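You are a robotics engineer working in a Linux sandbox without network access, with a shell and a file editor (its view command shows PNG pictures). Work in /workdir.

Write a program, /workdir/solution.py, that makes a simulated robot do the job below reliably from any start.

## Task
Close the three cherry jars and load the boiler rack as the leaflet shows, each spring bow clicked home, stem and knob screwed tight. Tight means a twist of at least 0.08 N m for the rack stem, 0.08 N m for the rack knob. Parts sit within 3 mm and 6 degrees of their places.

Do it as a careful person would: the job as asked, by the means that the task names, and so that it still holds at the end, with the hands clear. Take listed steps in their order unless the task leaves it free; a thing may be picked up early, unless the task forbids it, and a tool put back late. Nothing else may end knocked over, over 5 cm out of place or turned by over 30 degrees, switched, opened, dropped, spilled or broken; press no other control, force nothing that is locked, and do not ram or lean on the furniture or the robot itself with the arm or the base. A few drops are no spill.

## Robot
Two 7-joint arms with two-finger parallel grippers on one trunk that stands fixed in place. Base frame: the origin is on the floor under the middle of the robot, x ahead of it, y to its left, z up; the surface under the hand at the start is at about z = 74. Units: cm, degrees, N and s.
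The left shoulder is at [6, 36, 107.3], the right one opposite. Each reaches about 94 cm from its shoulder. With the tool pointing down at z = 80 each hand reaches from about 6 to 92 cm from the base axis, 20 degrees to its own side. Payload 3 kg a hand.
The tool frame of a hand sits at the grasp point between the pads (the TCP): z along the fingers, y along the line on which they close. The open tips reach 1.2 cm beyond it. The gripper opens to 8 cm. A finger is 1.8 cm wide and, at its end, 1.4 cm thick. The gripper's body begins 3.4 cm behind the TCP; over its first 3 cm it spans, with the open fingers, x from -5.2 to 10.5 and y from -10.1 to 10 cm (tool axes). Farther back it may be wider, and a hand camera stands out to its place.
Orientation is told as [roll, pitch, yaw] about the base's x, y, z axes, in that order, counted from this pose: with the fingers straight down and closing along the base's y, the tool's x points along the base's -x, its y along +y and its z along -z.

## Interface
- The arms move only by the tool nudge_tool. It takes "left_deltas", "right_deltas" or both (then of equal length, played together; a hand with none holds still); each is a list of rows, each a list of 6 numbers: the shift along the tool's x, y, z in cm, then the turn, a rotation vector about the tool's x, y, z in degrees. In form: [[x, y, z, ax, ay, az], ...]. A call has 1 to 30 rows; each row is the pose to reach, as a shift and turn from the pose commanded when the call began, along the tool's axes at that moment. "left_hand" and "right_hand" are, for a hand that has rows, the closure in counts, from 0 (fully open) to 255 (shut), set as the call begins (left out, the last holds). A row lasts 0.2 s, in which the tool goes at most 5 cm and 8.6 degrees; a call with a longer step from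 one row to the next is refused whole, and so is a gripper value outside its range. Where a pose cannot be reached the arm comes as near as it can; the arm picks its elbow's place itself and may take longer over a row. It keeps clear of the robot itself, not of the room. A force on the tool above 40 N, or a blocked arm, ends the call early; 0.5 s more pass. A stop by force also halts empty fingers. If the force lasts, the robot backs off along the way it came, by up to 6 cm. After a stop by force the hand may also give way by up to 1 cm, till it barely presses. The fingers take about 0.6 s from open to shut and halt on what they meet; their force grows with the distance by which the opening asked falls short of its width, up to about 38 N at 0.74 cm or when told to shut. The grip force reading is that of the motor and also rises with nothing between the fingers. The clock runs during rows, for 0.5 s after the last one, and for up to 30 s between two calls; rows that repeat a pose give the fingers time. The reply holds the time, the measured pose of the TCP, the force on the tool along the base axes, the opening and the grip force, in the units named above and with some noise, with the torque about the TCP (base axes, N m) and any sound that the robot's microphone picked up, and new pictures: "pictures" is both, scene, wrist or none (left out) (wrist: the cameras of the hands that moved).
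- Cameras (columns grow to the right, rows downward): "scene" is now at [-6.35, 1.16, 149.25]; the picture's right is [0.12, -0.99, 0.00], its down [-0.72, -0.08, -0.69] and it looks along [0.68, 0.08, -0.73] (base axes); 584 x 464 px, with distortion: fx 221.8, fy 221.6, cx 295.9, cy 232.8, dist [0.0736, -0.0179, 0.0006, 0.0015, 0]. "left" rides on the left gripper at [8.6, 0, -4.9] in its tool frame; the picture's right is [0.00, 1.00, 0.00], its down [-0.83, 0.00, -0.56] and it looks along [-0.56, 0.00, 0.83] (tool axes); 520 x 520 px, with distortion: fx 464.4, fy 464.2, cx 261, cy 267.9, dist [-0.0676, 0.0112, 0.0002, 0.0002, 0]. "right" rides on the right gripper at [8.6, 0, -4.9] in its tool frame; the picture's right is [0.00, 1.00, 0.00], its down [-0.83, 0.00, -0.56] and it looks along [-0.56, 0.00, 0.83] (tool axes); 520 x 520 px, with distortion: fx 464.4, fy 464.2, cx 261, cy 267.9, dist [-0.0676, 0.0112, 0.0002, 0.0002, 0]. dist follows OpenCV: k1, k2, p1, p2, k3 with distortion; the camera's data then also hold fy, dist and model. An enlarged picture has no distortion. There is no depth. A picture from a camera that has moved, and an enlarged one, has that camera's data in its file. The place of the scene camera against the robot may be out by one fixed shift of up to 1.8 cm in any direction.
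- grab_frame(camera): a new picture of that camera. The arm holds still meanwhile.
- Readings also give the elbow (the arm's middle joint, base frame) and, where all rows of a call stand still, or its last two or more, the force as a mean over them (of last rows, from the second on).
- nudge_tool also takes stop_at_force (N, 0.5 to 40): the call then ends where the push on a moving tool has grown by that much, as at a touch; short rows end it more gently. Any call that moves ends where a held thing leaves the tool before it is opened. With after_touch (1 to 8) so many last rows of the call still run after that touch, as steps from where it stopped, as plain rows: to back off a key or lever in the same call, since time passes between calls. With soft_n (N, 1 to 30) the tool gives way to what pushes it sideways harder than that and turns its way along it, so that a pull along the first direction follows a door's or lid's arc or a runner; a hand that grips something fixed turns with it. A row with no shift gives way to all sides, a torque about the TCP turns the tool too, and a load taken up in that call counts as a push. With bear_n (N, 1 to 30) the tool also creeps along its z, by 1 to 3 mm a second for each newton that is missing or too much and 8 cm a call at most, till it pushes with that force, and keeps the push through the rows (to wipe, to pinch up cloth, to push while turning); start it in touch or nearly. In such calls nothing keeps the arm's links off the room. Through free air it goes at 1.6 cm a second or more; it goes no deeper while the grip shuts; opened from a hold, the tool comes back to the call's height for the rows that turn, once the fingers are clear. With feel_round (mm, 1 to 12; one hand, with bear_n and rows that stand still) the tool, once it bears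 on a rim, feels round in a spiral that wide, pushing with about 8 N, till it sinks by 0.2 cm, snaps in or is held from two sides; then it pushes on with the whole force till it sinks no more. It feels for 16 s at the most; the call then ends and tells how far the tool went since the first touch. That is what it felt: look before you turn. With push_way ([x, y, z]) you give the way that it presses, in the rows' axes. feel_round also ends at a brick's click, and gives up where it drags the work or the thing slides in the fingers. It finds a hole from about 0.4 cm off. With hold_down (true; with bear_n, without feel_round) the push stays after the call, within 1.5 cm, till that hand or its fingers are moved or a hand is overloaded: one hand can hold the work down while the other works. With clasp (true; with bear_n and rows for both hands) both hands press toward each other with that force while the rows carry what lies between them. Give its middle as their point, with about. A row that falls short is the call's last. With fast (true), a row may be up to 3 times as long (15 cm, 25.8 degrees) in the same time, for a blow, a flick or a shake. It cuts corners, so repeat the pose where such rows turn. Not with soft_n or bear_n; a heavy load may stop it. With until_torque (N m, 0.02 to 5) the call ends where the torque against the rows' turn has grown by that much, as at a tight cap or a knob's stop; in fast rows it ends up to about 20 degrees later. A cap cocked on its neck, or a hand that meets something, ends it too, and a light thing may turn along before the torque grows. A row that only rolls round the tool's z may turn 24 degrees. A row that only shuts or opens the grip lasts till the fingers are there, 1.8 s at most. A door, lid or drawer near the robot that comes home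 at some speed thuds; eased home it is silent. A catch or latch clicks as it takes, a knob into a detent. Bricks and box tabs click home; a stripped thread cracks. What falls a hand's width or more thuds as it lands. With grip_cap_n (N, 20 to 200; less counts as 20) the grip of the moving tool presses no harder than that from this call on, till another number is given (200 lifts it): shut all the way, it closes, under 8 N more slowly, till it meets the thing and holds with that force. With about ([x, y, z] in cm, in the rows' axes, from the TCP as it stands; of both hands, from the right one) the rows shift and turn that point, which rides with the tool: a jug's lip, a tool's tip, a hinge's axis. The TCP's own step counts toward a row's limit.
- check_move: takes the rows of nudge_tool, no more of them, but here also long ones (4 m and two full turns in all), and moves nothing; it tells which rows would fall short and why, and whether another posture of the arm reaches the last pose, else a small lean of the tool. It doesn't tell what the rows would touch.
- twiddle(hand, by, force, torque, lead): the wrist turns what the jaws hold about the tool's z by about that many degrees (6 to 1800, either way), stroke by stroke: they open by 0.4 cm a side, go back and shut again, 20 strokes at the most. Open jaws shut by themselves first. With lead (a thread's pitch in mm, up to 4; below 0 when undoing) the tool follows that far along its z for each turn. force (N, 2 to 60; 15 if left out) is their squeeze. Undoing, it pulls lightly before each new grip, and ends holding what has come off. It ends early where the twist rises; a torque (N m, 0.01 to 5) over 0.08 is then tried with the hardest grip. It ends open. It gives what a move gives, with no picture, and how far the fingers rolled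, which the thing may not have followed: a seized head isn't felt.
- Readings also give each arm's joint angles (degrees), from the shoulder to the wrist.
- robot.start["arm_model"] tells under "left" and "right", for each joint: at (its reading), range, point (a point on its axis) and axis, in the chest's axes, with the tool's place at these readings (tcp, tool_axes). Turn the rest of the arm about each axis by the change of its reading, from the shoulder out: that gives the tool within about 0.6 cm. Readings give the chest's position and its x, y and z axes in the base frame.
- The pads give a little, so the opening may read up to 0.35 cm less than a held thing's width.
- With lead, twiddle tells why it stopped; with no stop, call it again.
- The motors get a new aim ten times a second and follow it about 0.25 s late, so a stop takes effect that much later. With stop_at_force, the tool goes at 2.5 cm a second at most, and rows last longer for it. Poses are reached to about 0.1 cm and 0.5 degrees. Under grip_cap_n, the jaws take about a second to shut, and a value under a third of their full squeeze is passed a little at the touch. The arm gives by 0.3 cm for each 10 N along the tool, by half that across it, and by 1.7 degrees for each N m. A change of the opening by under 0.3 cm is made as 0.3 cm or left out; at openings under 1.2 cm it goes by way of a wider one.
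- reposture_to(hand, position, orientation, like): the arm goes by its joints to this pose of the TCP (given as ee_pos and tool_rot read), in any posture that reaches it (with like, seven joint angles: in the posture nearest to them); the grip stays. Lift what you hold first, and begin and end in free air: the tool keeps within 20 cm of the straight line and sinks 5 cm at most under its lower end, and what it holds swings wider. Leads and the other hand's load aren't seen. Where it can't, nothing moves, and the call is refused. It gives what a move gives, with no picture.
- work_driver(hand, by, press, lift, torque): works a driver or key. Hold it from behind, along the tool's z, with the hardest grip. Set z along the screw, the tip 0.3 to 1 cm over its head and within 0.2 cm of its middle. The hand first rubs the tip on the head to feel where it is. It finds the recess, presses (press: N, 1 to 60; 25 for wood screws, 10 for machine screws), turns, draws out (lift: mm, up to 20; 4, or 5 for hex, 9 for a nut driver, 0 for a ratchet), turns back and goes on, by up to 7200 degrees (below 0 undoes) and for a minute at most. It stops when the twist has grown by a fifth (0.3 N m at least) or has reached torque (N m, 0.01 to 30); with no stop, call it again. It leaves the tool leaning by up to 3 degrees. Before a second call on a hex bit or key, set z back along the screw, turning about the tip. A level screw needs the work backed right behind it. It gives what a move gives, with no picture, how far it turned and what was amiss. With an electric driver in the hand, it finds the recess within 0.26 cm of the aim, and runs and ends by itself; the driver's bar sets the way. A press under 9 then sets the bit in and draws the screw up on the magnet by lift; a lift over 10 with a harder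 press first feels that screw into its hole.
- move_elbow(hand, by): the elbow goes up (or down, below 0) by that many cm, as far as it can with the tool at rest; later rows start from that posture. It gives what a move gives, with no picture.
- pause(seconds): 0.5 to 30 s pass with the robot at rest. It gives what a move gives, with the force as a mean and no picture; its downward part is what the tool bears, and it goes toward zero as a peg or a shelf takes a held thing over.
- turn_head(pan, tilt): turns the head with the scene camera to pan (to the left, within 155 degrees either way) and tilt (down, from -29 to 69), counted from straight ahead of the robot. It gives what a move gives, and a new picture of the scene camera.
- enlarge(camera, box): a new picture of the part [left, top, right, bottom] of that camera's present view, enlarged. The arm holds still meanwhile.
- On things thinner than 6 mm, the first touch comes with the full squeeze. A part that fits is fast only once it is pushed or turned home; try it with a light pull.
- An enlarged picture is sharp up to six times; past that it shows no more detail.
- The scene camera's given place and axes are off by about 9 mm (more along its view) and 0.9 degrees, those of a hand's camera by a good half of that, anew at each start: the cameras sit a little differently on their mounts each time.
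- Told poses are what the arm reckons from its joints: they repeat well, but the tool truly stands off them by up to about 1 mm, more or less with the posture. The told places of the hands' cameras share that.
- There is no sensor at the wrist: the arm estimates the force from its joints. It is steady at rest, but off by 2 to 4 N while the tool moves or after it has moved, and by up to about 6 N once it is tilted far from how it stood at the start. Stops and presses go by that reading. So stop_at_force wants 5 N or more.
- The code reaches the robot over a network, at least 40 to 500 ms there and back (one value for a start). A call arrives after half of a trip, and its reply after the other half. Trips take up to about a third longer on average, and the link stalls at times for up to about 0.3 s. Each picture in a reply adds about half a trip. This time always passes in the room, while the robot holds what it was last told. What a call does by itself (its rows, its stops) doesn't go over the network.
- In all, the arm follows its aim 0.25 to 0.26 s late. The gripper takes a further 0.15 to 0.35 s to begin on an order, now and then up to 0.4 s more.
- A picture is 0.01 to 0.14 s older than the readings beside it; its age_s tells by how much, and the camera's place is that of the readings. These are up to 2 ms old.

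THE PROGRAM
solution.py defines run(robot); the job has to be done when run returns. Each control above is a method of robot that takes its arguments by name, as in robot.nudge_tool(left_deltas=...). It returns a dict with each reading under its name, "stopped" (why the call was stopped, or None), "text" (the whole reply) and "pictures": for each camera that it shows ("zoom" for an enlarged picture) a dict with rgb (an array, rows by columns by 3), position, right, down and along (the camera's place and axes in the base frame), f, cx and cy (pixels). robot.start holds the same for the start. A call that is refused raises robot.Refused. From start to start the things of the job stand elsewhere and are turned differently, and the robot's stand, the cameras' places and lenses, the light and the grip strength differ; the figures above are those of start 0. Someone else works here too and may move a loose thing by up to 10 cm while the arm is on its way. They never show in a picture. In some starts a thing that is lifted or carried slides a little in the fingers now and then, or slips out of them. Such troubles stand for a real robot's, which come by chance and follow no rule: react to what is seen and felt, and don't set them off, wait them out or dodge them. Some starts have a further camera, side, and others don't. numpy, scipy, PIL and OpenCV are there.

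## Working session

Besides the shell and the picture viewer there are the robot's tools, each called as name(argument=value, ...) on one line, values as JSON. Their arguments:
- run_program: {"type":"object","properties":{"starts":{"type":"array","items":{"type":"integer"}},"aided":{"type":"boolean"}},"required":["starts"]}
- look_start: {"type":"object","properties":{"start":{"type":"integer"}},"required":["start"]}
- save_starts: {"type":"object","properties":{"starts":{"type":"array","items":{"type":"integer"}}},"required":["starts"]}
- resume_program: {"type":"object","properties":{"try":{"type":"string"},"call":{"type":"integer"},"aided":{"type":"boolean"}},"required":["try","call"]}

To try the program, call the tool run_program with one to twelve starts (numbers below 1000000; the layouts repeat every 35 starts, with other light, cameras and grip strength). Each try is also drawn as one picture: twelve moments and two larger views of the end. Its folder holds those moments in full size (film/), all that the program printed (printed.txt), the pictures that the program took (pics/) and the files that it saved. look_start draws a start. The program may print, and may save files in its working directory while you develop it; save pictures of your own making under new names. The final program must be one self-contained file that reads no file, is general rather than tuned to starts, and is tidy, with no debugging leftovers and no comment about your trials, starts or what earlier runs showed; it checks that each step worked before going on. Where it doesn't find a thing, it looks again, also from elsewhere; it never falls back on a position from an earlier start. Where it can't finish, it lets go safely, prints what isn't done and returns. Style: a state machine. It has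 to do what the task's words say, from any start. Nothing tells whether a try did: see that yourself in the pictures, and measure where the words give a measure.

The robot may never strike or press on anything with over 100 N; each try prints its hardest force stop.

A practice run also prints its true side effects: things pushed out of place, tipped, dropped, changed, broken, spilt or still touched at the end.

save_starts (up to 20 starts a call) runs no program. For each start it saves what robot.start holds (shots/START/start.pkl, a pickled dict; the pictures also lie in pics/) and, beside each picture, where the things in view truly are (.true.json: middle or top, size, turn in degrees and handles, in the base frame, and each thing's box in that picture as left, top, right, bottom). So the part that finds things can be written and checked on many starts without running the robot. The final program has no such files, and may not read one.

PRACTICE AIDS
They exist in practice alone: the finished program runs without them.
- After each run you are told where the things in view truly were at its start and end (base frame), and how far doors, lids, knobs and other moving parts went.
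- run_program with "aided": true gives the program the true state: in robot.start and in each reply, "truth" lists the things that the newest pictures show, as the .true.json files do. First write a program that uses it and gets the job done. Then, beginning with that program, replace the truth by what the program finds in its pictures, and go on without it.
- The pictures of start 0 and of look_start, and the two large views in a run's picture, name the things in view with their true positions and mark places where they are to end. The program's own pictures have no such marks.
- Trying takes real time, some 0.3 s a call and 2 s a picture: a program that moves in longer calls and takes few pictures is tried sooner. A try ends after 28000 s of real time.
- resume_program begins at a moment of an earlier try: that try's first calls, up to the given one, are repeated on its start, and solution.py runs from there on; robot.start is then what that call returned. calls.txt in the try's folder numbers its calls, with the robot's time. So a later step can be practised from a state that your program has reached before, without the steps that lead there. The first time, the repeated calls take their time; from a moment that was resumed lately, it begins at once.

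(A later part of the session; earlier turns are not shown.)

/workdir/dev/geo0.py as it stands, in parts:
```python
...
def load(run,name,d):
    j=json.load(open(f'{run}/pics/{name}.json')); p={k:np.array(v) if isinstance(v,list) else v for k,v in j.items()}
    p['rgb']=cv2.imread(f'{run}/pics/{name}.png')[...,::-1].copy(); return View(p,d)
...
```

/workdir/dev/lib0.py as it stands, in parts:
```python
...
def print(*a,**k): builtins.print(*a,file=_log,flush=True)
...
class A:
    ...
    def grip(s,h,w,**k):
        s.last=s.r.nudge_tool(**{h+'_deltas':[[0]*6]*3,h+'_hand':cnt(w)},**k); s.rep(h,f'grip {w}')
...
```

run_program(starts=[2,3,4,5,6,7,8,9,10], aided=true)

```text
start 2: the program ran to its end; ended at 169 s after 127 calls; force stops 0; side effects: none; picture: runs/020_start2/film.png
truly, at the start (base frame, cm): boiler rack middle [55.5, 5.4, 76.3], turned 171.0 degrees; cherry jar middle [59.7, 30.5, 78.1], turned 168.0 degrees; rubber ring middle [48.1, -16.6, 76.5], turned -152.0 degrees; cherry jar middle [67.6, 24.4, 78.1], turned 91.0 degrees; rubber ring middle [52.1, -24.0, 76.5], turned -152.0 degrees; glass lid middle [59.9, -19.8, 77.0], turned -62.0 degrees; cherry jar middle [38.7, 19.6, 78.1], turned 110.0 degrees; rubber ring middle [56.1, -31.5, 76.5], turned -152.0 degrees; glass lid middle [64.0, -27.3, 77.0], turned -62.0 degrees; boiler thermometer middle [76.4, 25.2, 84.2], turned -92.0 degrees; spring bow middle [78.5, -1.8, 74.6], turned -144.0 degrees; spring bow middle [92.9, -32.9, 74.6], turned 8.0 degrees; spring bow middle [69.9, -43.0, 74.6], turned -141.0 degrees; rack stem middle [76.0, 11.2, 83.1], turned -92.0 degrees; rack knob middle [76.2, 18.2, 78.1], turned -92.0 degrees; lid holder middle [56.2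, -21.8, 75.4], turned -62.0 degrees
truly, at the end (base frame, cm): boiler rack middle [55.5, 5.4, 76.3], turned 171.0 degrees; cherry jar middle [54.6, 0.0, 79.3], turned 136.0 degrees; rubber ring middle [48.1, -16.6, 76.5], turned -152.0 degrees; glass lid middle [51.1, 8.9, 83.4], turned -42.0 degrees; cherry jar middle [60.7, 7.4, 79.3], turned 74.0 degrees; rubber ring middle [52.1, -24.0, 76.5], turned -152.0 degrees; glass lid middle [54.5, 0.0, 83.4], turned -42.0 degrees; cherry jar middle [51.2, 8.9, 79.3], turned 106.0 degrees; rubber ring middle [56.1, -31.5, 76.5], turned -152.0 degrees; glass lid middle [60.6, 7.4, 83.4], turned -31.0 degrees; boiler thermometer middle [76.4, 25.2, 84.2], turned -92.0 degrees; spring bow middle [78.5, -1.8, 74.6], turned -144.0 degrees; spring bow middle [92.9, -32.9, 74.6], turned 8.0 degrees; spring bow middle [69.9, -43.0, 74.6], turned -141.0 degrees; rack stem middle [76.0, 11.2, 83.1], turned -92.0 degrees; rack knob middle [76.2, 18.2, 78.1], turned -92.0 degrees

start 3: the program ran to its end; ended at 121 s after 87 calls; force stops 0; side effects: none; picture: runs/020_start3/film.png
truly, at the start (base frame, cm): boiler rack middle [56.4, 13.5, 76.3], turned -99.0 degrees; cherry jar middle [31.4, 19.0, 78.1], turned -170.0 degrees; rubber ring middle [45.3, -2.9, 76.5], turned 178.0 degrees; glass lid middle [54.2, -3.1, 77.0], turned -92.0 degrees; cherry jar middle [46.0, 37.2, 78.1], turned -82.0 degrees; rubber ring middle [45.1, -11.4, 76.5], turned 178.0 degrees; glass lid middle [54.0, -11.6, 77.0], turned -92.0 degrees; cherry jar middle [45.1, 52.5, 78.1], turned -90.0 degrees; rubber ring middle [44.8, -19.9, 76.5], turned 178.0 degrees; glass lid middle [53.7, -20.1, 77.0], turned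 -92.0 degrees; boiler thermometer middle [54.8, 43.4, 84.2], turned -77.0 degrees; spring bow middle [72.0, 16.6, 74.6], turned 115.0 degrees; spring bow middle [65.2, -26.0, 74.6], turned 59.0 degrees; spring bow middle [77.7, -13.0, 74.6], turned 141.0 degrees; rack stem middle [58.0, 29.8, 83.1], turned -77.0 degrees; rack knob middle [56.4, 36.6, 78.1], turned -77.0 degrees
truly, at the end (base frame, cm): boiler rack middle [56.4, 13.5, 76.3], turned -99.0 degrees; cherry jar middle [31.4, 19.0, 78.1], turned -170.0 degrees; rubber ring middle [45.3, -2.9, 76.5], turned 178.0 degrees; glass lid middle [62.0, 12.6, 83.4], turned -85.0 degrees; cherry jar middle [62.0, 12.7, 79.3], turned -106.0 degrees; rubber ring middle [45.1, -11.4, 76.5], turned 178.0 degrees; glass lid middle [54.4, 18.6, 83.4], turned -70.0 degrees; cherry jar middle [54.4, 18.6, 79.3], turned -133.0 degrees; rubber ring middle [44.8, -19.9, 76.5], turned 178.0 degrees; glass lid middle [53.7, -20.1, 77.0], turned -92.0 degrees; boiler thermometer middle [54.8, 43.4, 84.2], turned -77.0 degrees; spring bow middle [72.0, 16.6, 74.6], turned 115.0 degrees; spring bow middle [65.2, -26.0, 74.6], turned 59.0 degrees; spring bow middle [77.7, -13.0, 74.6], turned 141.0 degrees; rack stem middle [58.0, 29.8, 83.1], turned -77.0 degrees; rack knob middle [56.4, 36.6, 78.1], turned -77.0 degrees

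start 4: the program ran to its end; ended at 212 s after 127 calls; force stops 0; side effects: none; picture: runs/020_start4/film.png
truly, at the start (base frame, cm): boiler rack middle [64.5, -3.9, 76.3], turned -18.0 degrees; cherry jar middle [41.0, 16.9, 78.1], turned 133.0 degrees; rubber ring middle [45.3, -26.5, 76.5], turned 172.0 degrees; glass lid middle [54.1, -27.8, 77.0], turned -98.0 degrees; cherry jar middle [77.1, 32.0, 78.1], turned -29.0 degrees; rubber ring middle [44.1, -34.9, 76.5], turned 172.0 degrees; glass lid middle [52.9, -36.2, 77.0], turned -98.0 degrees; cherry jar middle [76.9, 16.3, 78.1], turned 51.0 degrees; rubber ring middle [42.9, -43.4, 76.5], turned 172.0 degrees; glass lid middle [51.7, -44.6, 77.0], turned -98.0 degrees; boiler thermometer middle [60.6, 29.9, 84.2], turned -106.0 degrees; spring bow middle [75.5, -26.5, 74.6], turned 103.0 degrees; spring bow middle [66.9, -43.4, 74.6], turned -158.0 degrees; spring bow middle [68.8, -18.6, 74.6], turned 178.0 degrees; rack stem middle [56.6, 16.4, 83.1], turned -106.0 degrees; rack knob middle [58.6, 23.1, 78.1], turned -106.0 degrees
truly, at the end (base frame, cm): boiler rack middle [64.5, -3.9, 76.3], turned -18.0 degrees; cherry jar middle [66.2, 1.4, 79.3], turned 132.0 degrees; rubber ring middle [45.3, -26.5, 76.5], turned 172.0 degrees; glass lid middle [66.0, 1.6, 83.6], turned -76.0 degrees; cherry jar middle [59.0, -5.0, 79.3], turned -64.0 degrees; rubber ring middle [44.1, -34.9, 76.5], turned 172.0 degrees; glass lid middle [59.1, -5.0, 83.4], turned -68.0 degrees; cherry jar middle [68.2, -8.0, 79.3], turned 31.0 degrees; rubber ring middle [42.9, -43.3, 76.5], turned 172.0 degrees; glass lid middle [68.1, -8.0, 83.4], turned -63.0 degrees; boiler thermometer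 middle [60.6, 29.9, 84.2], turned -106.0 degrees; spring bow middle [75.5, -26.5, 74.6], turned 103.0 degrees; spring bow middle [66.9, -43.4, 74.6], turned -158.0 degrees; spring bow middle [68.8, -18.6, 74.6], turned 178.0 degrees; rack stem middle [56.6, 16.4, 83.1], turned -106.0 degrees; rack knob middle [58.6, 23.1, 78.1], turned -106.0 degrees

start 5: the program ran to its end; ended at 122 s after 87 calls; force stops 0; side effects: none; picture: runs/020_start5/film.png
truly, at the start (base frame, cm): boiler rack middle [64.9, 14.2, 76.3], turned -164.0 degrees; cherry jar middle [80.7, 48.6, 78.1], turned 94.0 degrees; rubber ring middle [50.2, -8.4, 76.5], turned -171.0 degrees; glass lid middle [59.0, -7.1, 77.0], turned -81.0 degrees; cherry jar middle [53.1, 40.9, 78.1], turned 176.0 degrees; rubber ring middle [51.5, -16.8, 76.5], turned -171.0 degrees; glass lid middle [60.3, -15.5, 77.0], turned -81.0 degrees; cherry jar middle [45.9, 13.6, 78.1], turned -156.0 degrees; rubber ring middle [52.8, -25.2, 76.5], turned -171.0 degrees; glass lid middle [61.6, -23.9, 77.0], turned -81.0 degrees; boiler thermometer middle [66.9, 50.0, 84.2], turned -78.0 degrees; spring bow middle [80.7, -3.2, 74.6], turned -97.0 degrees; spring bow middle [78.8, -21.1, 74.6], turned 10.0 degrees; spring bow middle [86.7, -12.9, 74.6], turned 24.0 degrees; rack stem middle [69.8, 36.3, 83.1], turned -78.0 degrees; rack knob middle [68.3, 43.2, 78.1], turned -78.0 degrees
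truly, at the end (base frame, cm): boiler rack middle [64.9, 14.2, 76.3], turned -164.0 degrees; cherry jar middle [66.4, 8.9, 79.3], turned 60.0 degrees; rubber ring middle [50.2, -8.4, 76.5], turned -171.0 degrees; glass lid middle [66.4, 8.9, 83.4], turned -73.0 degrees; cherry jar middle [68.7, 18.2, 79.3], turned 154.0 degrees; rubber ring middle [51.5, -16.8, 76.5], turned -171.0 degrees; glass lid middle [60.3, -15.5, 77.0], turned -81.0 degrees; cherry jar middle [59.5, 15.6, 79.3], turned -147.0 degrees; rubber ring middle [52.8, -25.2, 76.5], turned -171.0 degrees; glass lid middle [61.6, -23.9, 77.0], turned -81.0 degrees; boiler thermometer middle [66.9, 50.0, 84.2], turned -78.0 degrees; spring bow middle [80.7, -3.2, 74.6], turned -97.0 degrees; spring bow middle [78.8, -21.1, 74.6], turned 10.0 degrees; spring bow middle [86.7, -12.9, 74.6], turned 24.0 degrees; rack stem middle [69.8, 36.3, 83.1], turned -78.0 degrees; rack knob middle [68.3, 43.2, 78.1], turned -78.0 degrees

start 6: the program ran to its end; ended at 95 s after 67 calls; force stops 0; side effects: none; picture: runs/020_start6/film.png
truly, at the start (base frame, cm): boiler rack middle [53.3, 22.2, 76.3], turned -62.0 degrees; cherry jar middle [74.5, 8.4, 78.1], turned -170.0 degrees; rubber ring middle [58.8, -3.5, 76.5], turned 180.0 degrees; glass lid middle [67.7, -3.5, 77.0], turned -90.0 degrees; cherry jar middle [63.3, 43.3, 78.1], turned -137.0 degrees; rubber ring middle [58.8, -12.0, 76.5], turned 180.0 degrees; glass lid middle [67.7, -12.0, 77.0], turned -90.0 degrees; cherry jar middle [73.7, 18.6, 78.1], turned 108.0 degrees; rubber ring middle [58.8, -20.5, 76.5], turned 180.0 degrees; glass lid middle [67.7, -20.5, 77.0], turned -90.0 degrees; boiler thermometer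 middle [76.5, 50.0, 84.2], turned -91.0 degrees; spring bow middle [81.7, -22.0, 74.6], turned 119.0 degrees; spring bow middle [50.1, 2.4, 74.6], turned 74.0 degrees; spring bow middle [65.8, -28.5, 74.6], turned -147.0 degrees; rack stem middle [76.3, 36.0, 83.1], turned -91.0 degrees; rack knob middle [76.4, 43.0, 78.1], turned -91.0 degrees
truly, at the end (base frame, cm): boiler rack middle [53.3, 22.2, 76.3], turned -62.0 degrees; cherry jar middle [58.2, 24.9, 79.3], turned -160.0 degrees; rubber ring middle [58.8, -3.5, 76.5], turned 180.0 degrees; glass lid middle [67.7, -3.5, 77.0], turned -90.0 degrees; cherry jar middle [48.5, 25.2, 79.3], turned -159.0 degrees; rubber ring middle [58.8, -12.0, 76.5], turned 180.0 degrees; glass lid middle [67.7, -12.0, 77.0], turned -90.0 degrees; cherry jar middle [53.1, 16.6, 79.3], turned 100.0 degrees; rubber ring middle [58.8, -20.5, 76.5], turned 180.0 degrees; glass lid middle [67.7, -20.5, 77.0], turned -90.0 degrees; boiler thermometer middle [76.5, 50.0, 84.2], turned -91.0 degrees; spring bow middle [81.7, -22.0, 74.6], turned 119.0 degrees; spring bow middle [50.1, 2.4, 74.6], turned 74.0 degrees; spring bow middle [65.8, -28.5, 74.6], turned -147.0 degrees; rack stem middle [76.3, 36.0, 83.1], turned -91.0 degrees; rack knob middle [76.4, 43.0, 78.1], turned -91.0 degrees

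start 7: the program ran to its end; ended at 110 s after 87 calls; force stops 0; side effects: none; picture: runs/020_start7/film.png
truly, at the start (base frame, cm): boiler rack middle [55.9, 10.7, 76.3], turned -153.0 degrees; cherry jar middle [51.0, 32.2, 78.1], turned 132.0 degrees; rubber ring middle [64.3, -11.5, 76.5], turned -175.0 degrees; glass lid middle [73.2, -10.8, 77.0], turned -85.0 degrees; cherry jar middle [76.1, 9.3, 78.1], turned -16.0 degrees; rubber ring middle [65.0, -20.0, 76.5], turned -175.0 degrees; glass lid middle [73.9, -19.2, 77.0], turned -85.0 degrees; cherry jar middle [85.8, 34.6, 78.1], turned 40.0 degrees; rubber ring middle [65.7, -28.4, 76.5], turned -175.0 degrees; glass lid middle [74.6, -27.7, 77.0], turned -85.0 degrees; boiler thermometer middle [73.1, 39.2, 84.2], turned -84.0 degrees; spring bow middle [90.8, -24.8, 74.6], turned 39.0 degrees; spring bow middle [52.7, -12.9, 74.6], turned -84.0 degrees; spring bow middle [82.7, -0.8, 74.6], turned -33.0 degrees; rack stem middle [74.6, 25.3, 83.1], turned -84.0 degrees; rack knob middle [73.9, 32.3, 78.1], turned -84.0 degrees
truly, at the end (base frame, cm): boiler rack middle [55.9, 10.7, 76.3], turned -153.0 degrees; cherry jar middle [58.4, 5.8, 79.3], turned 107.0 degrees; rubber ring middle [64.3, -11.5, 76.5], turned -175.0 degrees; glass lid middle [58.4, 5.9, 83.4], turned -67.0 degrees; cherry jar middle [58.9, 15.5, 79.3], turned -17.0 degrees; rubber ring middle [65.0, -20.0, 76.5], turned -175.0 degrees; glass lid middle [59.0, 15.4, 83.4], turned -55.0 degrees; cherry jar middle [85.8, 34.6, 78.1], turned 40.0 degrees; rubber ring middle [65.7, -28.4, 76.5], turned -175.0 degrees; boiler thermometer middle [73.1, 39.2, 84.2], turned -84.0 degrees; spring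 bow middle [90.8, -24.8, 74.6], turned 39.0 degrees; spring bow middle [52.7, -12.9, 74.6], turned -84.0 degrees; spring bow middle [82.7, -0.8, 74.6], turned -33.0 degrees; rack stem middle [74.6, 25.3, 83.1], turned -84.0 degrees; rack knob middle [73.9, 32.3, 78.1], turned -84.0 degrees

start 8: the program ran to its end; ended at 170 s after 135 calls; force stops 0; side effects: none; picture: runs/020_start8/film.png
truly, at the start (base frame, cm): boiler rack middle [54.8, 2.7, 76.3], turned -39.0 degrees; cherry jar middle [48.7, 25.8, 78.1], turned 56.0 degrees; rubber ring middle [49.0, -20.2, 76.5], turned -168.0 degrees; glass lid middle [57.7, -18.4, 77.0], turned -78.0 degrees; cherry jar middle [65.1, 20.6, 78.1], turned -6.0 degrees; rubber ring middle [50.8, -28.6, 76.5], turned -168.0 degrees; glass lid middle [59.5, -26.7, 77.0], turned -78.0 degrees; cherry jar middle [64.1, 34.7, 78.1], turned -30.0 degrees; rubber ring middle [52.6, -36.9, 76.5], turned -168.0 degrees; glass lid middle [61.3, -35.0, 77.0], turned -78.0 degrees; boiler thermometer middle [82.3, 35.1, 84.2], turned -111.0 degrees; spring bow middle [72.1, -25.2, 74.6], turned 96.0 degrees; spring bow middle [73.0, -40.7, 74.6], turned 44.0 degrees; spring bow middle [86.3, -29.5, 74.6], turned 80.0 degrees; rack stem middle [77.1, 22.0, 83.1], turned -111.0 degrees; rack knob middle [79.7, 28.5, 78.1], turned -111.0 degrees
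truly, at the end (base frame, cm): boiler rack middle [54.8, 2.7, 76.3], turned -39.0 degrees; cherry jar middle [58.2, 7.0, 79.3], turned 41.0 degrees; rubber ring middle [49.1, -20.3, 76.5], turned -168.0 degrees; glass lid middle [58.0, 7.1, 83.6], turned -58.0 degrees; cherry jar middle [49.4, 3.6, 79.3], turned -21.0 degrees; rubber ring middle [50.8, -28.6, 76.5], turned -168.0 degrees; glass lid middle [49.3, 3.6, 83.4], turned -45.0 degrees; cherry jar middle [56.8, -2.5, 79.3], turned -66.0 degrees; rubber ring middle [52.6, -36.9, 76.5], turned -168.0 degrees; glass lid middle [56.8, -2.5, 83.4], turned -45.0 degrees; boiler thermometer middle [82.3, 35.1, 84.2], turned -111.0 degrees; spring bow middle [72.1, -25.2, 74.6], turned 96.0 degrees; spring bow middle [73.0, -40.7, 74.6], turned 44.0 degrees; spring bow middle [86.3, -29.5, 74.6], turned 80.0 degrees; rack stem middle [77.1, 22.0, 83.1], turned -111.0 degrees; rack knob middle [79.7, 28.5, 78.1], turned -111.0 degrees

start 9: the program ran to its end; ended at 185 s after 127 calls; force stops 0; side effects: none; picture: runs/020_start9/film.png
truly, at the start (base frame, cm): boiler rack middle [60.7, 6.4, 76.3], turned 78.0 degrees; cherry jar middle [57.8, 25.1, 78.1], turned 174.0 degrees; rubber ring middle [64.2, -14.1, 76.5], turned -176.0 degrees; glass lid middle [73.1, -13.5, 77.0], turned -86.0 degrees; cherry jar middle [53.3, 35.5, 78.1], turned -120.0 degrees; rubber ring middle [64.8, -22.6, 76.5], turned -176.0 degrees; glass lid middle [73.7, -21.9, 77.0], turned -86.0 degrees; cherry jar middle [68.8, 37.7, 78.1], turned -131.0 degrees; rubber ring middle [65.4, -31.1, 76.5], turned -176.0 degrees; glass lid middle [74.3, -30.4, 77.0], turned -86.0 degrees; boiler thermometer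 middle [87.9, 35.5, 84.2], turned -108.0 degrees; spring bow middle [54.0, -16.7, 74.6], turned 86.0 degrees; spring bow middle [79.2, -3.1, 74.6], turned -168.0 degrees; spring bow middle [78.6, 10.1, 74.6], turned 57.0 degrees; rack stem middle [83.5, 22.2, 83.1], turned -108.0 degrees; rack knob middle [85.7, 28.9, 78.1], turned -108.0 degrees
truly, at the end (base frame, cm): boiler rack middle [60.7, 6.4, 76.3], turned 78.0 degrees; cherry jar middle [55.3, 7.6, 79.3], turned 155.0 degrees; rubber ring middle [64.2, -14.1, 76.5], turned -176.0 degrees; glass lid middle [55.4, 7.6, 83.4], turned -63.0 degrees; cherry jar middle [62.4, 1.1, 79.3], turned -151.0 degrees; rubber ring middle [64.8, -22.6, 76.5], turned -176.0 degrees; cherry jar middle [64.4, 10.6, 79.3], turned -156.0 degrees; rubber ring middle [65.4, -31.0, 76.5], turned -176.0 degrees; glass lid middle [64.4, 10.6, 83.4], turned -52.0 degrees; boiler thermometer middle [87.9, 35.5, 84.2], turned -108.0 degrees; spring bow middle [54.0, -16.7, 74.6], turned 86.0 degrees; spring bow middle [79.2, -3.1, 74.6], turned -168.0 degrees; spring bow middle [78.6, 10.1, 74.6], turned 57.0 degrees; rack stem middle [83.5, 22.2, 83.1], turned -108.0 degrees; rack knob middle [85.7, 28.9, 78.1], turned -108.0 degrees

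start 10: the program ran to its end; ended at 122 s after 87 calls; force stops 0; side effects: none; picture: runs/020_start10/film.png
truly, at the start (base frame, cm): boiler rack middle [59.0, 13.1, 76.3], turned -98.0 degrees; cherry jar middle [44.3, 34.4, 78.1], turned 134.0 degrees; rubber ring middle [51.0, -7.4, 76.5], turned 164.0 degrees; glass lid middle [59.5, -9.8, 77.0], turned -106.0 degrees; cherry jar middle [33.3, 41.9, 78.1], turned 109.0 degrees; rubber ring middle [48.6, -15.5, 76.5], turned 164.0 degrees; glass lid middle [57.2, -18.0, 77.0], turned -106.0 degrees; cherry jar middle [39.1, 51.4, 78.1], turned 106.0 degrees; rubber ring middle [46.3, -23.7, 76.5], turned 164.0 degrees; glass lid middle [54.8, -26.2, 77.0], turned -106.0 degrees; boiler thermometer middle [68.6, 42.8, 84.2], turned -110.0 degrees; spring bow middle [78.9, -18.6, 74.6], turned 2.0 degrees; spring bow middle [88.4, -6.3, 74.6], turned 128.0 degrees; spring bow middle [70.2, -23.1, 74.6], turned 99.0 degrees; rack stem middle [63.9, 29.7, 83.1], turned -110.0 degrees; rack knob middle [66.2, 36.3, 78.1], turned -110.0 degrees
truly, at the end (base frame, cm): boiler rack middle [59.0, 13.1, 76.3], turned -98.0 degrees; cherry jar middle [64.5, 12.3, 79.3], turned 114.0 degrees; rubber ring middle [50.9, -7.4, 76.5], turned 164.0 degrees; glass lid middle [64.5, 12.3, 83.4], turned -92.0 degrees; cherry jar middle [33.3, 41.9, 78.1], turned 109.0 degrees; rubber ring middle [48.6, -15.5, 76.5], turned 164.0 degrees; glass lid middle [56.8, 18.3, 83.4], turned -79.0 degrees; cherry jar middle [56.9, 18.3, 79.3], turned 62.0 degrees; rubber ring middle [46.3, -23.7, 76.5], turned 164.0 degrees; glass lid middle [54.8, -26.2, 77.0], turned -106.0 degrees; boiler thermometer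 middle [68.6, 42.8, 84.2], turned -110.0 degrees; spring bow middle [78.9, -18.6, 74.6], turned 2.0 degrees; spring bow middle [88.4, -6.3, 74.6], turned 128.0 degrees; spring bow middle [70.2, -23.1, 74.6], turned 99.0 degrees; rack stem middle [63.9, 29.7, 83.1], turned -110.0 degrees; rack knob middle [66.2, 36.3, 78.1], turned -110.0 degrees
```

```bash
cd /workdir; for s in 2 3 4 5 6 7 8 9 10; do echo "== $s"; python3 - <<EOF
import re,numpy as np
prev=None
for l in open('runs/020_start$s/log.txt'):
    m=re.match(r'\s+held (\w+) \[(.*)\] (\d+) (.*)',l)
    if m:
        v=np.array(m[2].split(),float)
        if m[1] not in('grip','released') and (abs(v-prev).max()>0.16 or int(m[3])>1): print('slide',prev,l.strip())
        prev=v
    elif not re.search(r'\] (grip|seat)',l): print(l.strip()[:260])
EOF
done
```

```text
== 2
== 3
skip cherry jar
skip glass lid
== 4
slide [ 0.01 -0.04 -1.65] held lift [-0.09 -0.06 -1.9 ] 0 5.35
== 5
skip glass lid
skip glass lid
== 6
skip glass lid
skip glass lid
skip glass lid
== 7
skip cherry jar
skip glass lid
== 8
MOVED hover cherry jar [65.1, 20.6, 78.1] -6.0 -> [69.7, 14.3, 78.1] -3.0 0
MOVED over cherry jar [69.7, 14.3, 78.1] -3.0 -> [70.6, 13.1, 78.1] -3.0 0
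slide [ 0.1  -0.25 -0.96] held lift [ 0.04 -0.02 -0.98] 0 5.68
== 9
== 10
skip cherry jar
skip glass lid
```

```bash
cd /workdir
python3 - <<'EOF'
import pickle,glob
s=pickle.load(open('shots/0/start.pkl','rb'))
print(s.keys()); m=s['arm_model']; print(m['left']); print({k:v for k,v in s['pictures']['left'].items() if k!='rgb'})
for i in range(20):
    s=pickle.load(open(f'shots/{i}/start.pkl','rb')); print(i,list(s['pictures']),s['chest position'],s['left_ee_pos'],s['left_tool_rot'],s['right_ee_pos'],s['right_tool_rot'],s['head pan, tilt'])
EOF
grep -ho '"name": "[a-z ]*\(holder\|leaflet\|bowl\)[^}]*' -r runs/*/pics/*.true.json 2>/dev/null | head -3
```

```text
dict_keys(['stopped', 'text', 't', 'left_ee_pos', 'left_tool_rot', 'left_ft_force', 'left_wrist_torque', 'left_width', 'left_finger_force', 'left_joint angles', 'left_elbow', 'right_ee_pos', 'right_tool_rot', 'right_ft_force', 'right_wrist_torque', 'right_width', 'right_finger_force', 'right_joint angles', 'right_elbow', 'chest position', 'chest axes', 'head pan, tilt', 'pictures', 'arm_model'])
{'at': [11.88, 15.22, 4.24, 103.4, -1.27, 61.39, 16.61], 'range': [[-164.0, 164.0], [-99.0, 99.0], [-164.0, 164.0], [6.0, 174.0], [-164.0, 164.0], [-33.0, 179.0], [-209.0, 119.0]], 'point': [[6.0, 36.0, 0.0], [6.0, 36.0, 0.0], [14.12, 34.29, 30.49], [21.76, 32.06, 28.33], [57.91, 21.48, 17.21], [57.91, 21.48, 17.21], [66.35, 18.97, 6.52]], 'axis': [[0.0, 0.0, -1.0], [0.2059, 0.9786, 0.0], [-0.2568, 0.054, -0.9649], [0.2752, 0.9612, -0.0194], [-0.8417, 0.2506, 0.4783], [0.2854, 0.9584, 0.0], [-0.0006, 0.0001, 1.0]], 'slides': [False, False, False, False, False, False, False], 'tcp': [66.36, 18.97, -3.48], 'tool_axes': [[-1.0, -0.0004, -0.0006], [-0.0004, 1.0, -0.0001], [0.0006, -0.0001, -1.0]]}
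{'position': array([ 57.73,  18.92, 108.73]), 'right': array([2.e-04, 1.e+00, 5.e-04]), 'down': array([ 8.266e-01, -5.000e-04,  5.627e-01]), 'along': array([ 5.627e-01,  2.000e-04, -8.266e-01]), 'f': 464.4, 'cx': 261.0, 'cy': 267.9, 'fy': 464.2, 'dist': array([-0.0676,  0.0112,  0.0002,  0.0002,  0.    ]), 'model': 'radial', 'age_s': 0.021}
0 ['scene', 'right', 'left'] [-0.0, 0.01, 107.3] [66.35, 18.95, 103.81] [0.0, 0.0, 0.0] [55.83, -27.66, 98.35] [0.0, 0.0, 0.0] [6.6, 46.6]
1 ['scene', 'right', 'left'] [0.01, 0.01, 107.3] [47.93, 7.62, 105.02] [0.0, 0.0, 0.0] [45.05, -25.35, 100.65] [0.0, 0.0, 0.0] [2.7, 47.1]
2 ['scene', 'right', 'left', 'side'] [0.01, 0.01, 107.3] [56.98, 14.96, 98.36] [0.0, 0.0, 0.0] [59.75, -31.86, 100.37] [0.0, 0.0, 0.0] [-3.8, 48.7]
3 ['scene', 'right', 'left'] [0.0, -0.0, 107.32] [57.71, 23.12, 102.76] [0.0, 0.1, -0.1] [65.07, -23.75, 108.76] [0.0, 0.1, 0.0] [9.1, 45.2]
4 ['scene', 'right', 'left', 'side'] [0.01, 0.0, 107.29] [54.51, -0.42, 106.1] [0.0, 0.0, 0.0] [46.17, -38.35, 107.7] [0.0, 0.0, -0.1] [-5.7, 48.2]
5 ['scene', 'right', 'left'] [0.02, 0.02, 107.28] [49.24, 23.4, 99.91] [0.0, 0.0, 0.0] [65.04, -23.86, 106.79] [0.0, 0.0, 0.0] [10.3, 46.2]
6 ['scene', 'right', 'left'] [-0.0, 0.0, 107.3] [49.33, 26.55, 99.71] [0.0, 0.0, 0.0] [64.5, -16.44, 100.94] [0.0, 0.0, 0.0] [3.3, 48.0]
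7 ['scene', 'right', 'left', 'side'] [0.0, -0.02, 107.3] [60.95, 17.54, 109.25] [0.0, 0.0, 0.0] [58.01, -28.37, 104.44] [0.0, -0.1, -0.1] [3.4, 46.0]
8 ['scene', 'right', 'left', 'side'] [0.0, -0.0, 107.29] [40.77, 4.88, 104.76] [0.0, 0.0, 0.0] [51.19, -31.86, 103.24] [0.0, 0.0, 0.1] [-1.3, 46.2]
9 ['scene', 'right', 'left'] [0.01, -0.01, 107.31] [64.96, 25.57, 98.43] [0.0, 0.0, 0.0] [60.92, -24.09, 105.66] [0.0, 0.0, -0.1] [7.0, 45.0]
10 ['scene', 'right', 'left', 'side'] [0.02, -0.0, 107.29] [64.92, 20.97, 108.08] [0.0, 0.0, 0.0] [48.21, -20.22, 106.25] [0.0, 0.0, 0.0] [12.6, 47.0]
11 ['scene', 'right', 'left', 'side'] [0.01, -0.0, 107.32] [57.56, 13.1, 108.87] [0.0, 0.0, 0.0] [50.57, -29.22, 99.3] [0.0, 0.0, 0.0] [1.5, 47.0]
12 ['scene', 'right', 'left'] [-0.01, 0.01, 107.31] [41.57, 58.3, 104.93] [0.0, 0.0, 0.0] [47.91, -38.71, 105.4] [0.0, 0.0, 0.0] [-7.1, 52.6]
13 ['scene', 'right', 'left'] [0.0, 0.0, 107.31] [60.47, 26.14, 102.63] [0.0, 0.0, 0.0] [59.45, -21.68, 106.42] [0.0, 0.0, -0.1] [15.5, 39.8]
14 ['scene', 'right', 'left'] [-0.01, -0.0, 107.29] [65.78, 23.66, 98.74] [0.0, 0.0, 0.0] [53.67, -30.72, 99.11] [0.0, 0.0, 0.0] [3.3, 49.3]
15 ['scene', 'right', 'left', 'side'] [0.01, 0.01, 107.3] [60.18, 18.03, 103.17] [0.0, 0.0, 0.0] [55.46, -31.8, 105.3] [0.0, 0.1, -0.1] [2.4, 47.7]
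16 ['scene', 'right', 'left'] [-0.01, 0.0, 107.29] [61.42, 22.26, 107.34] [0.0, 0.0, 0.0] [53.16, -14.29, 99.44] [0.0, 0.0, 0.0] [4.6, 47.4]
17 ['scene', 'right', 'left', 'side'] [-0.0, -0.02, 107.31] [56.13, 26.53, 104.81] [0.0, 0.1, 0.0] [61.19, -33.62, 98.39] [0.0, 0.0, 0.0] [0.0, 45.7]
18 ['scene', 'right', 'left'] [0.01, -0.0, 107.3] [40.88, 3.77, 107.69] [0.0, 0.0, 0.0] [44.57, -33.64, 105.45] [0.1, 0.1, -0.1] [-4.8, 48.9]
19 ['scene', 'right', 'left'] [-0.02, -0.0, 107.3] [58.43, 27.27, 102.4] [0.0, 0.0, 0.0] [57.04, -28.3, 107.98] [0.0, 0.0, 0.0] [2.7, 48.2]
```

```bash
cd /workdir; ls; echo; echo; ls dev; wc -l dev/*.py solution.py
```

```text
dev
pics
runs
shots
solution.py
start0


cal0.py
cal1.py
explore_base.py
geo0.py
geo1.py
lib0.py
mont.py
survey0.pkl
survey12.pkl
survey15.pkl
survey18.pkl
survey4.pkl
survey9.pkl
surveyb0.pkl
surveyb18.pkl
surveyb9.pkl
   68 dev/cal0.py
   18 dev/cal1.py
   34 dev/explore_base.py
   57 dev/geo0.py
   32 dev/geo1.py
   65 dev/lib0.py
   15 dev/mont.py
  122 solution.py
  411 total
```

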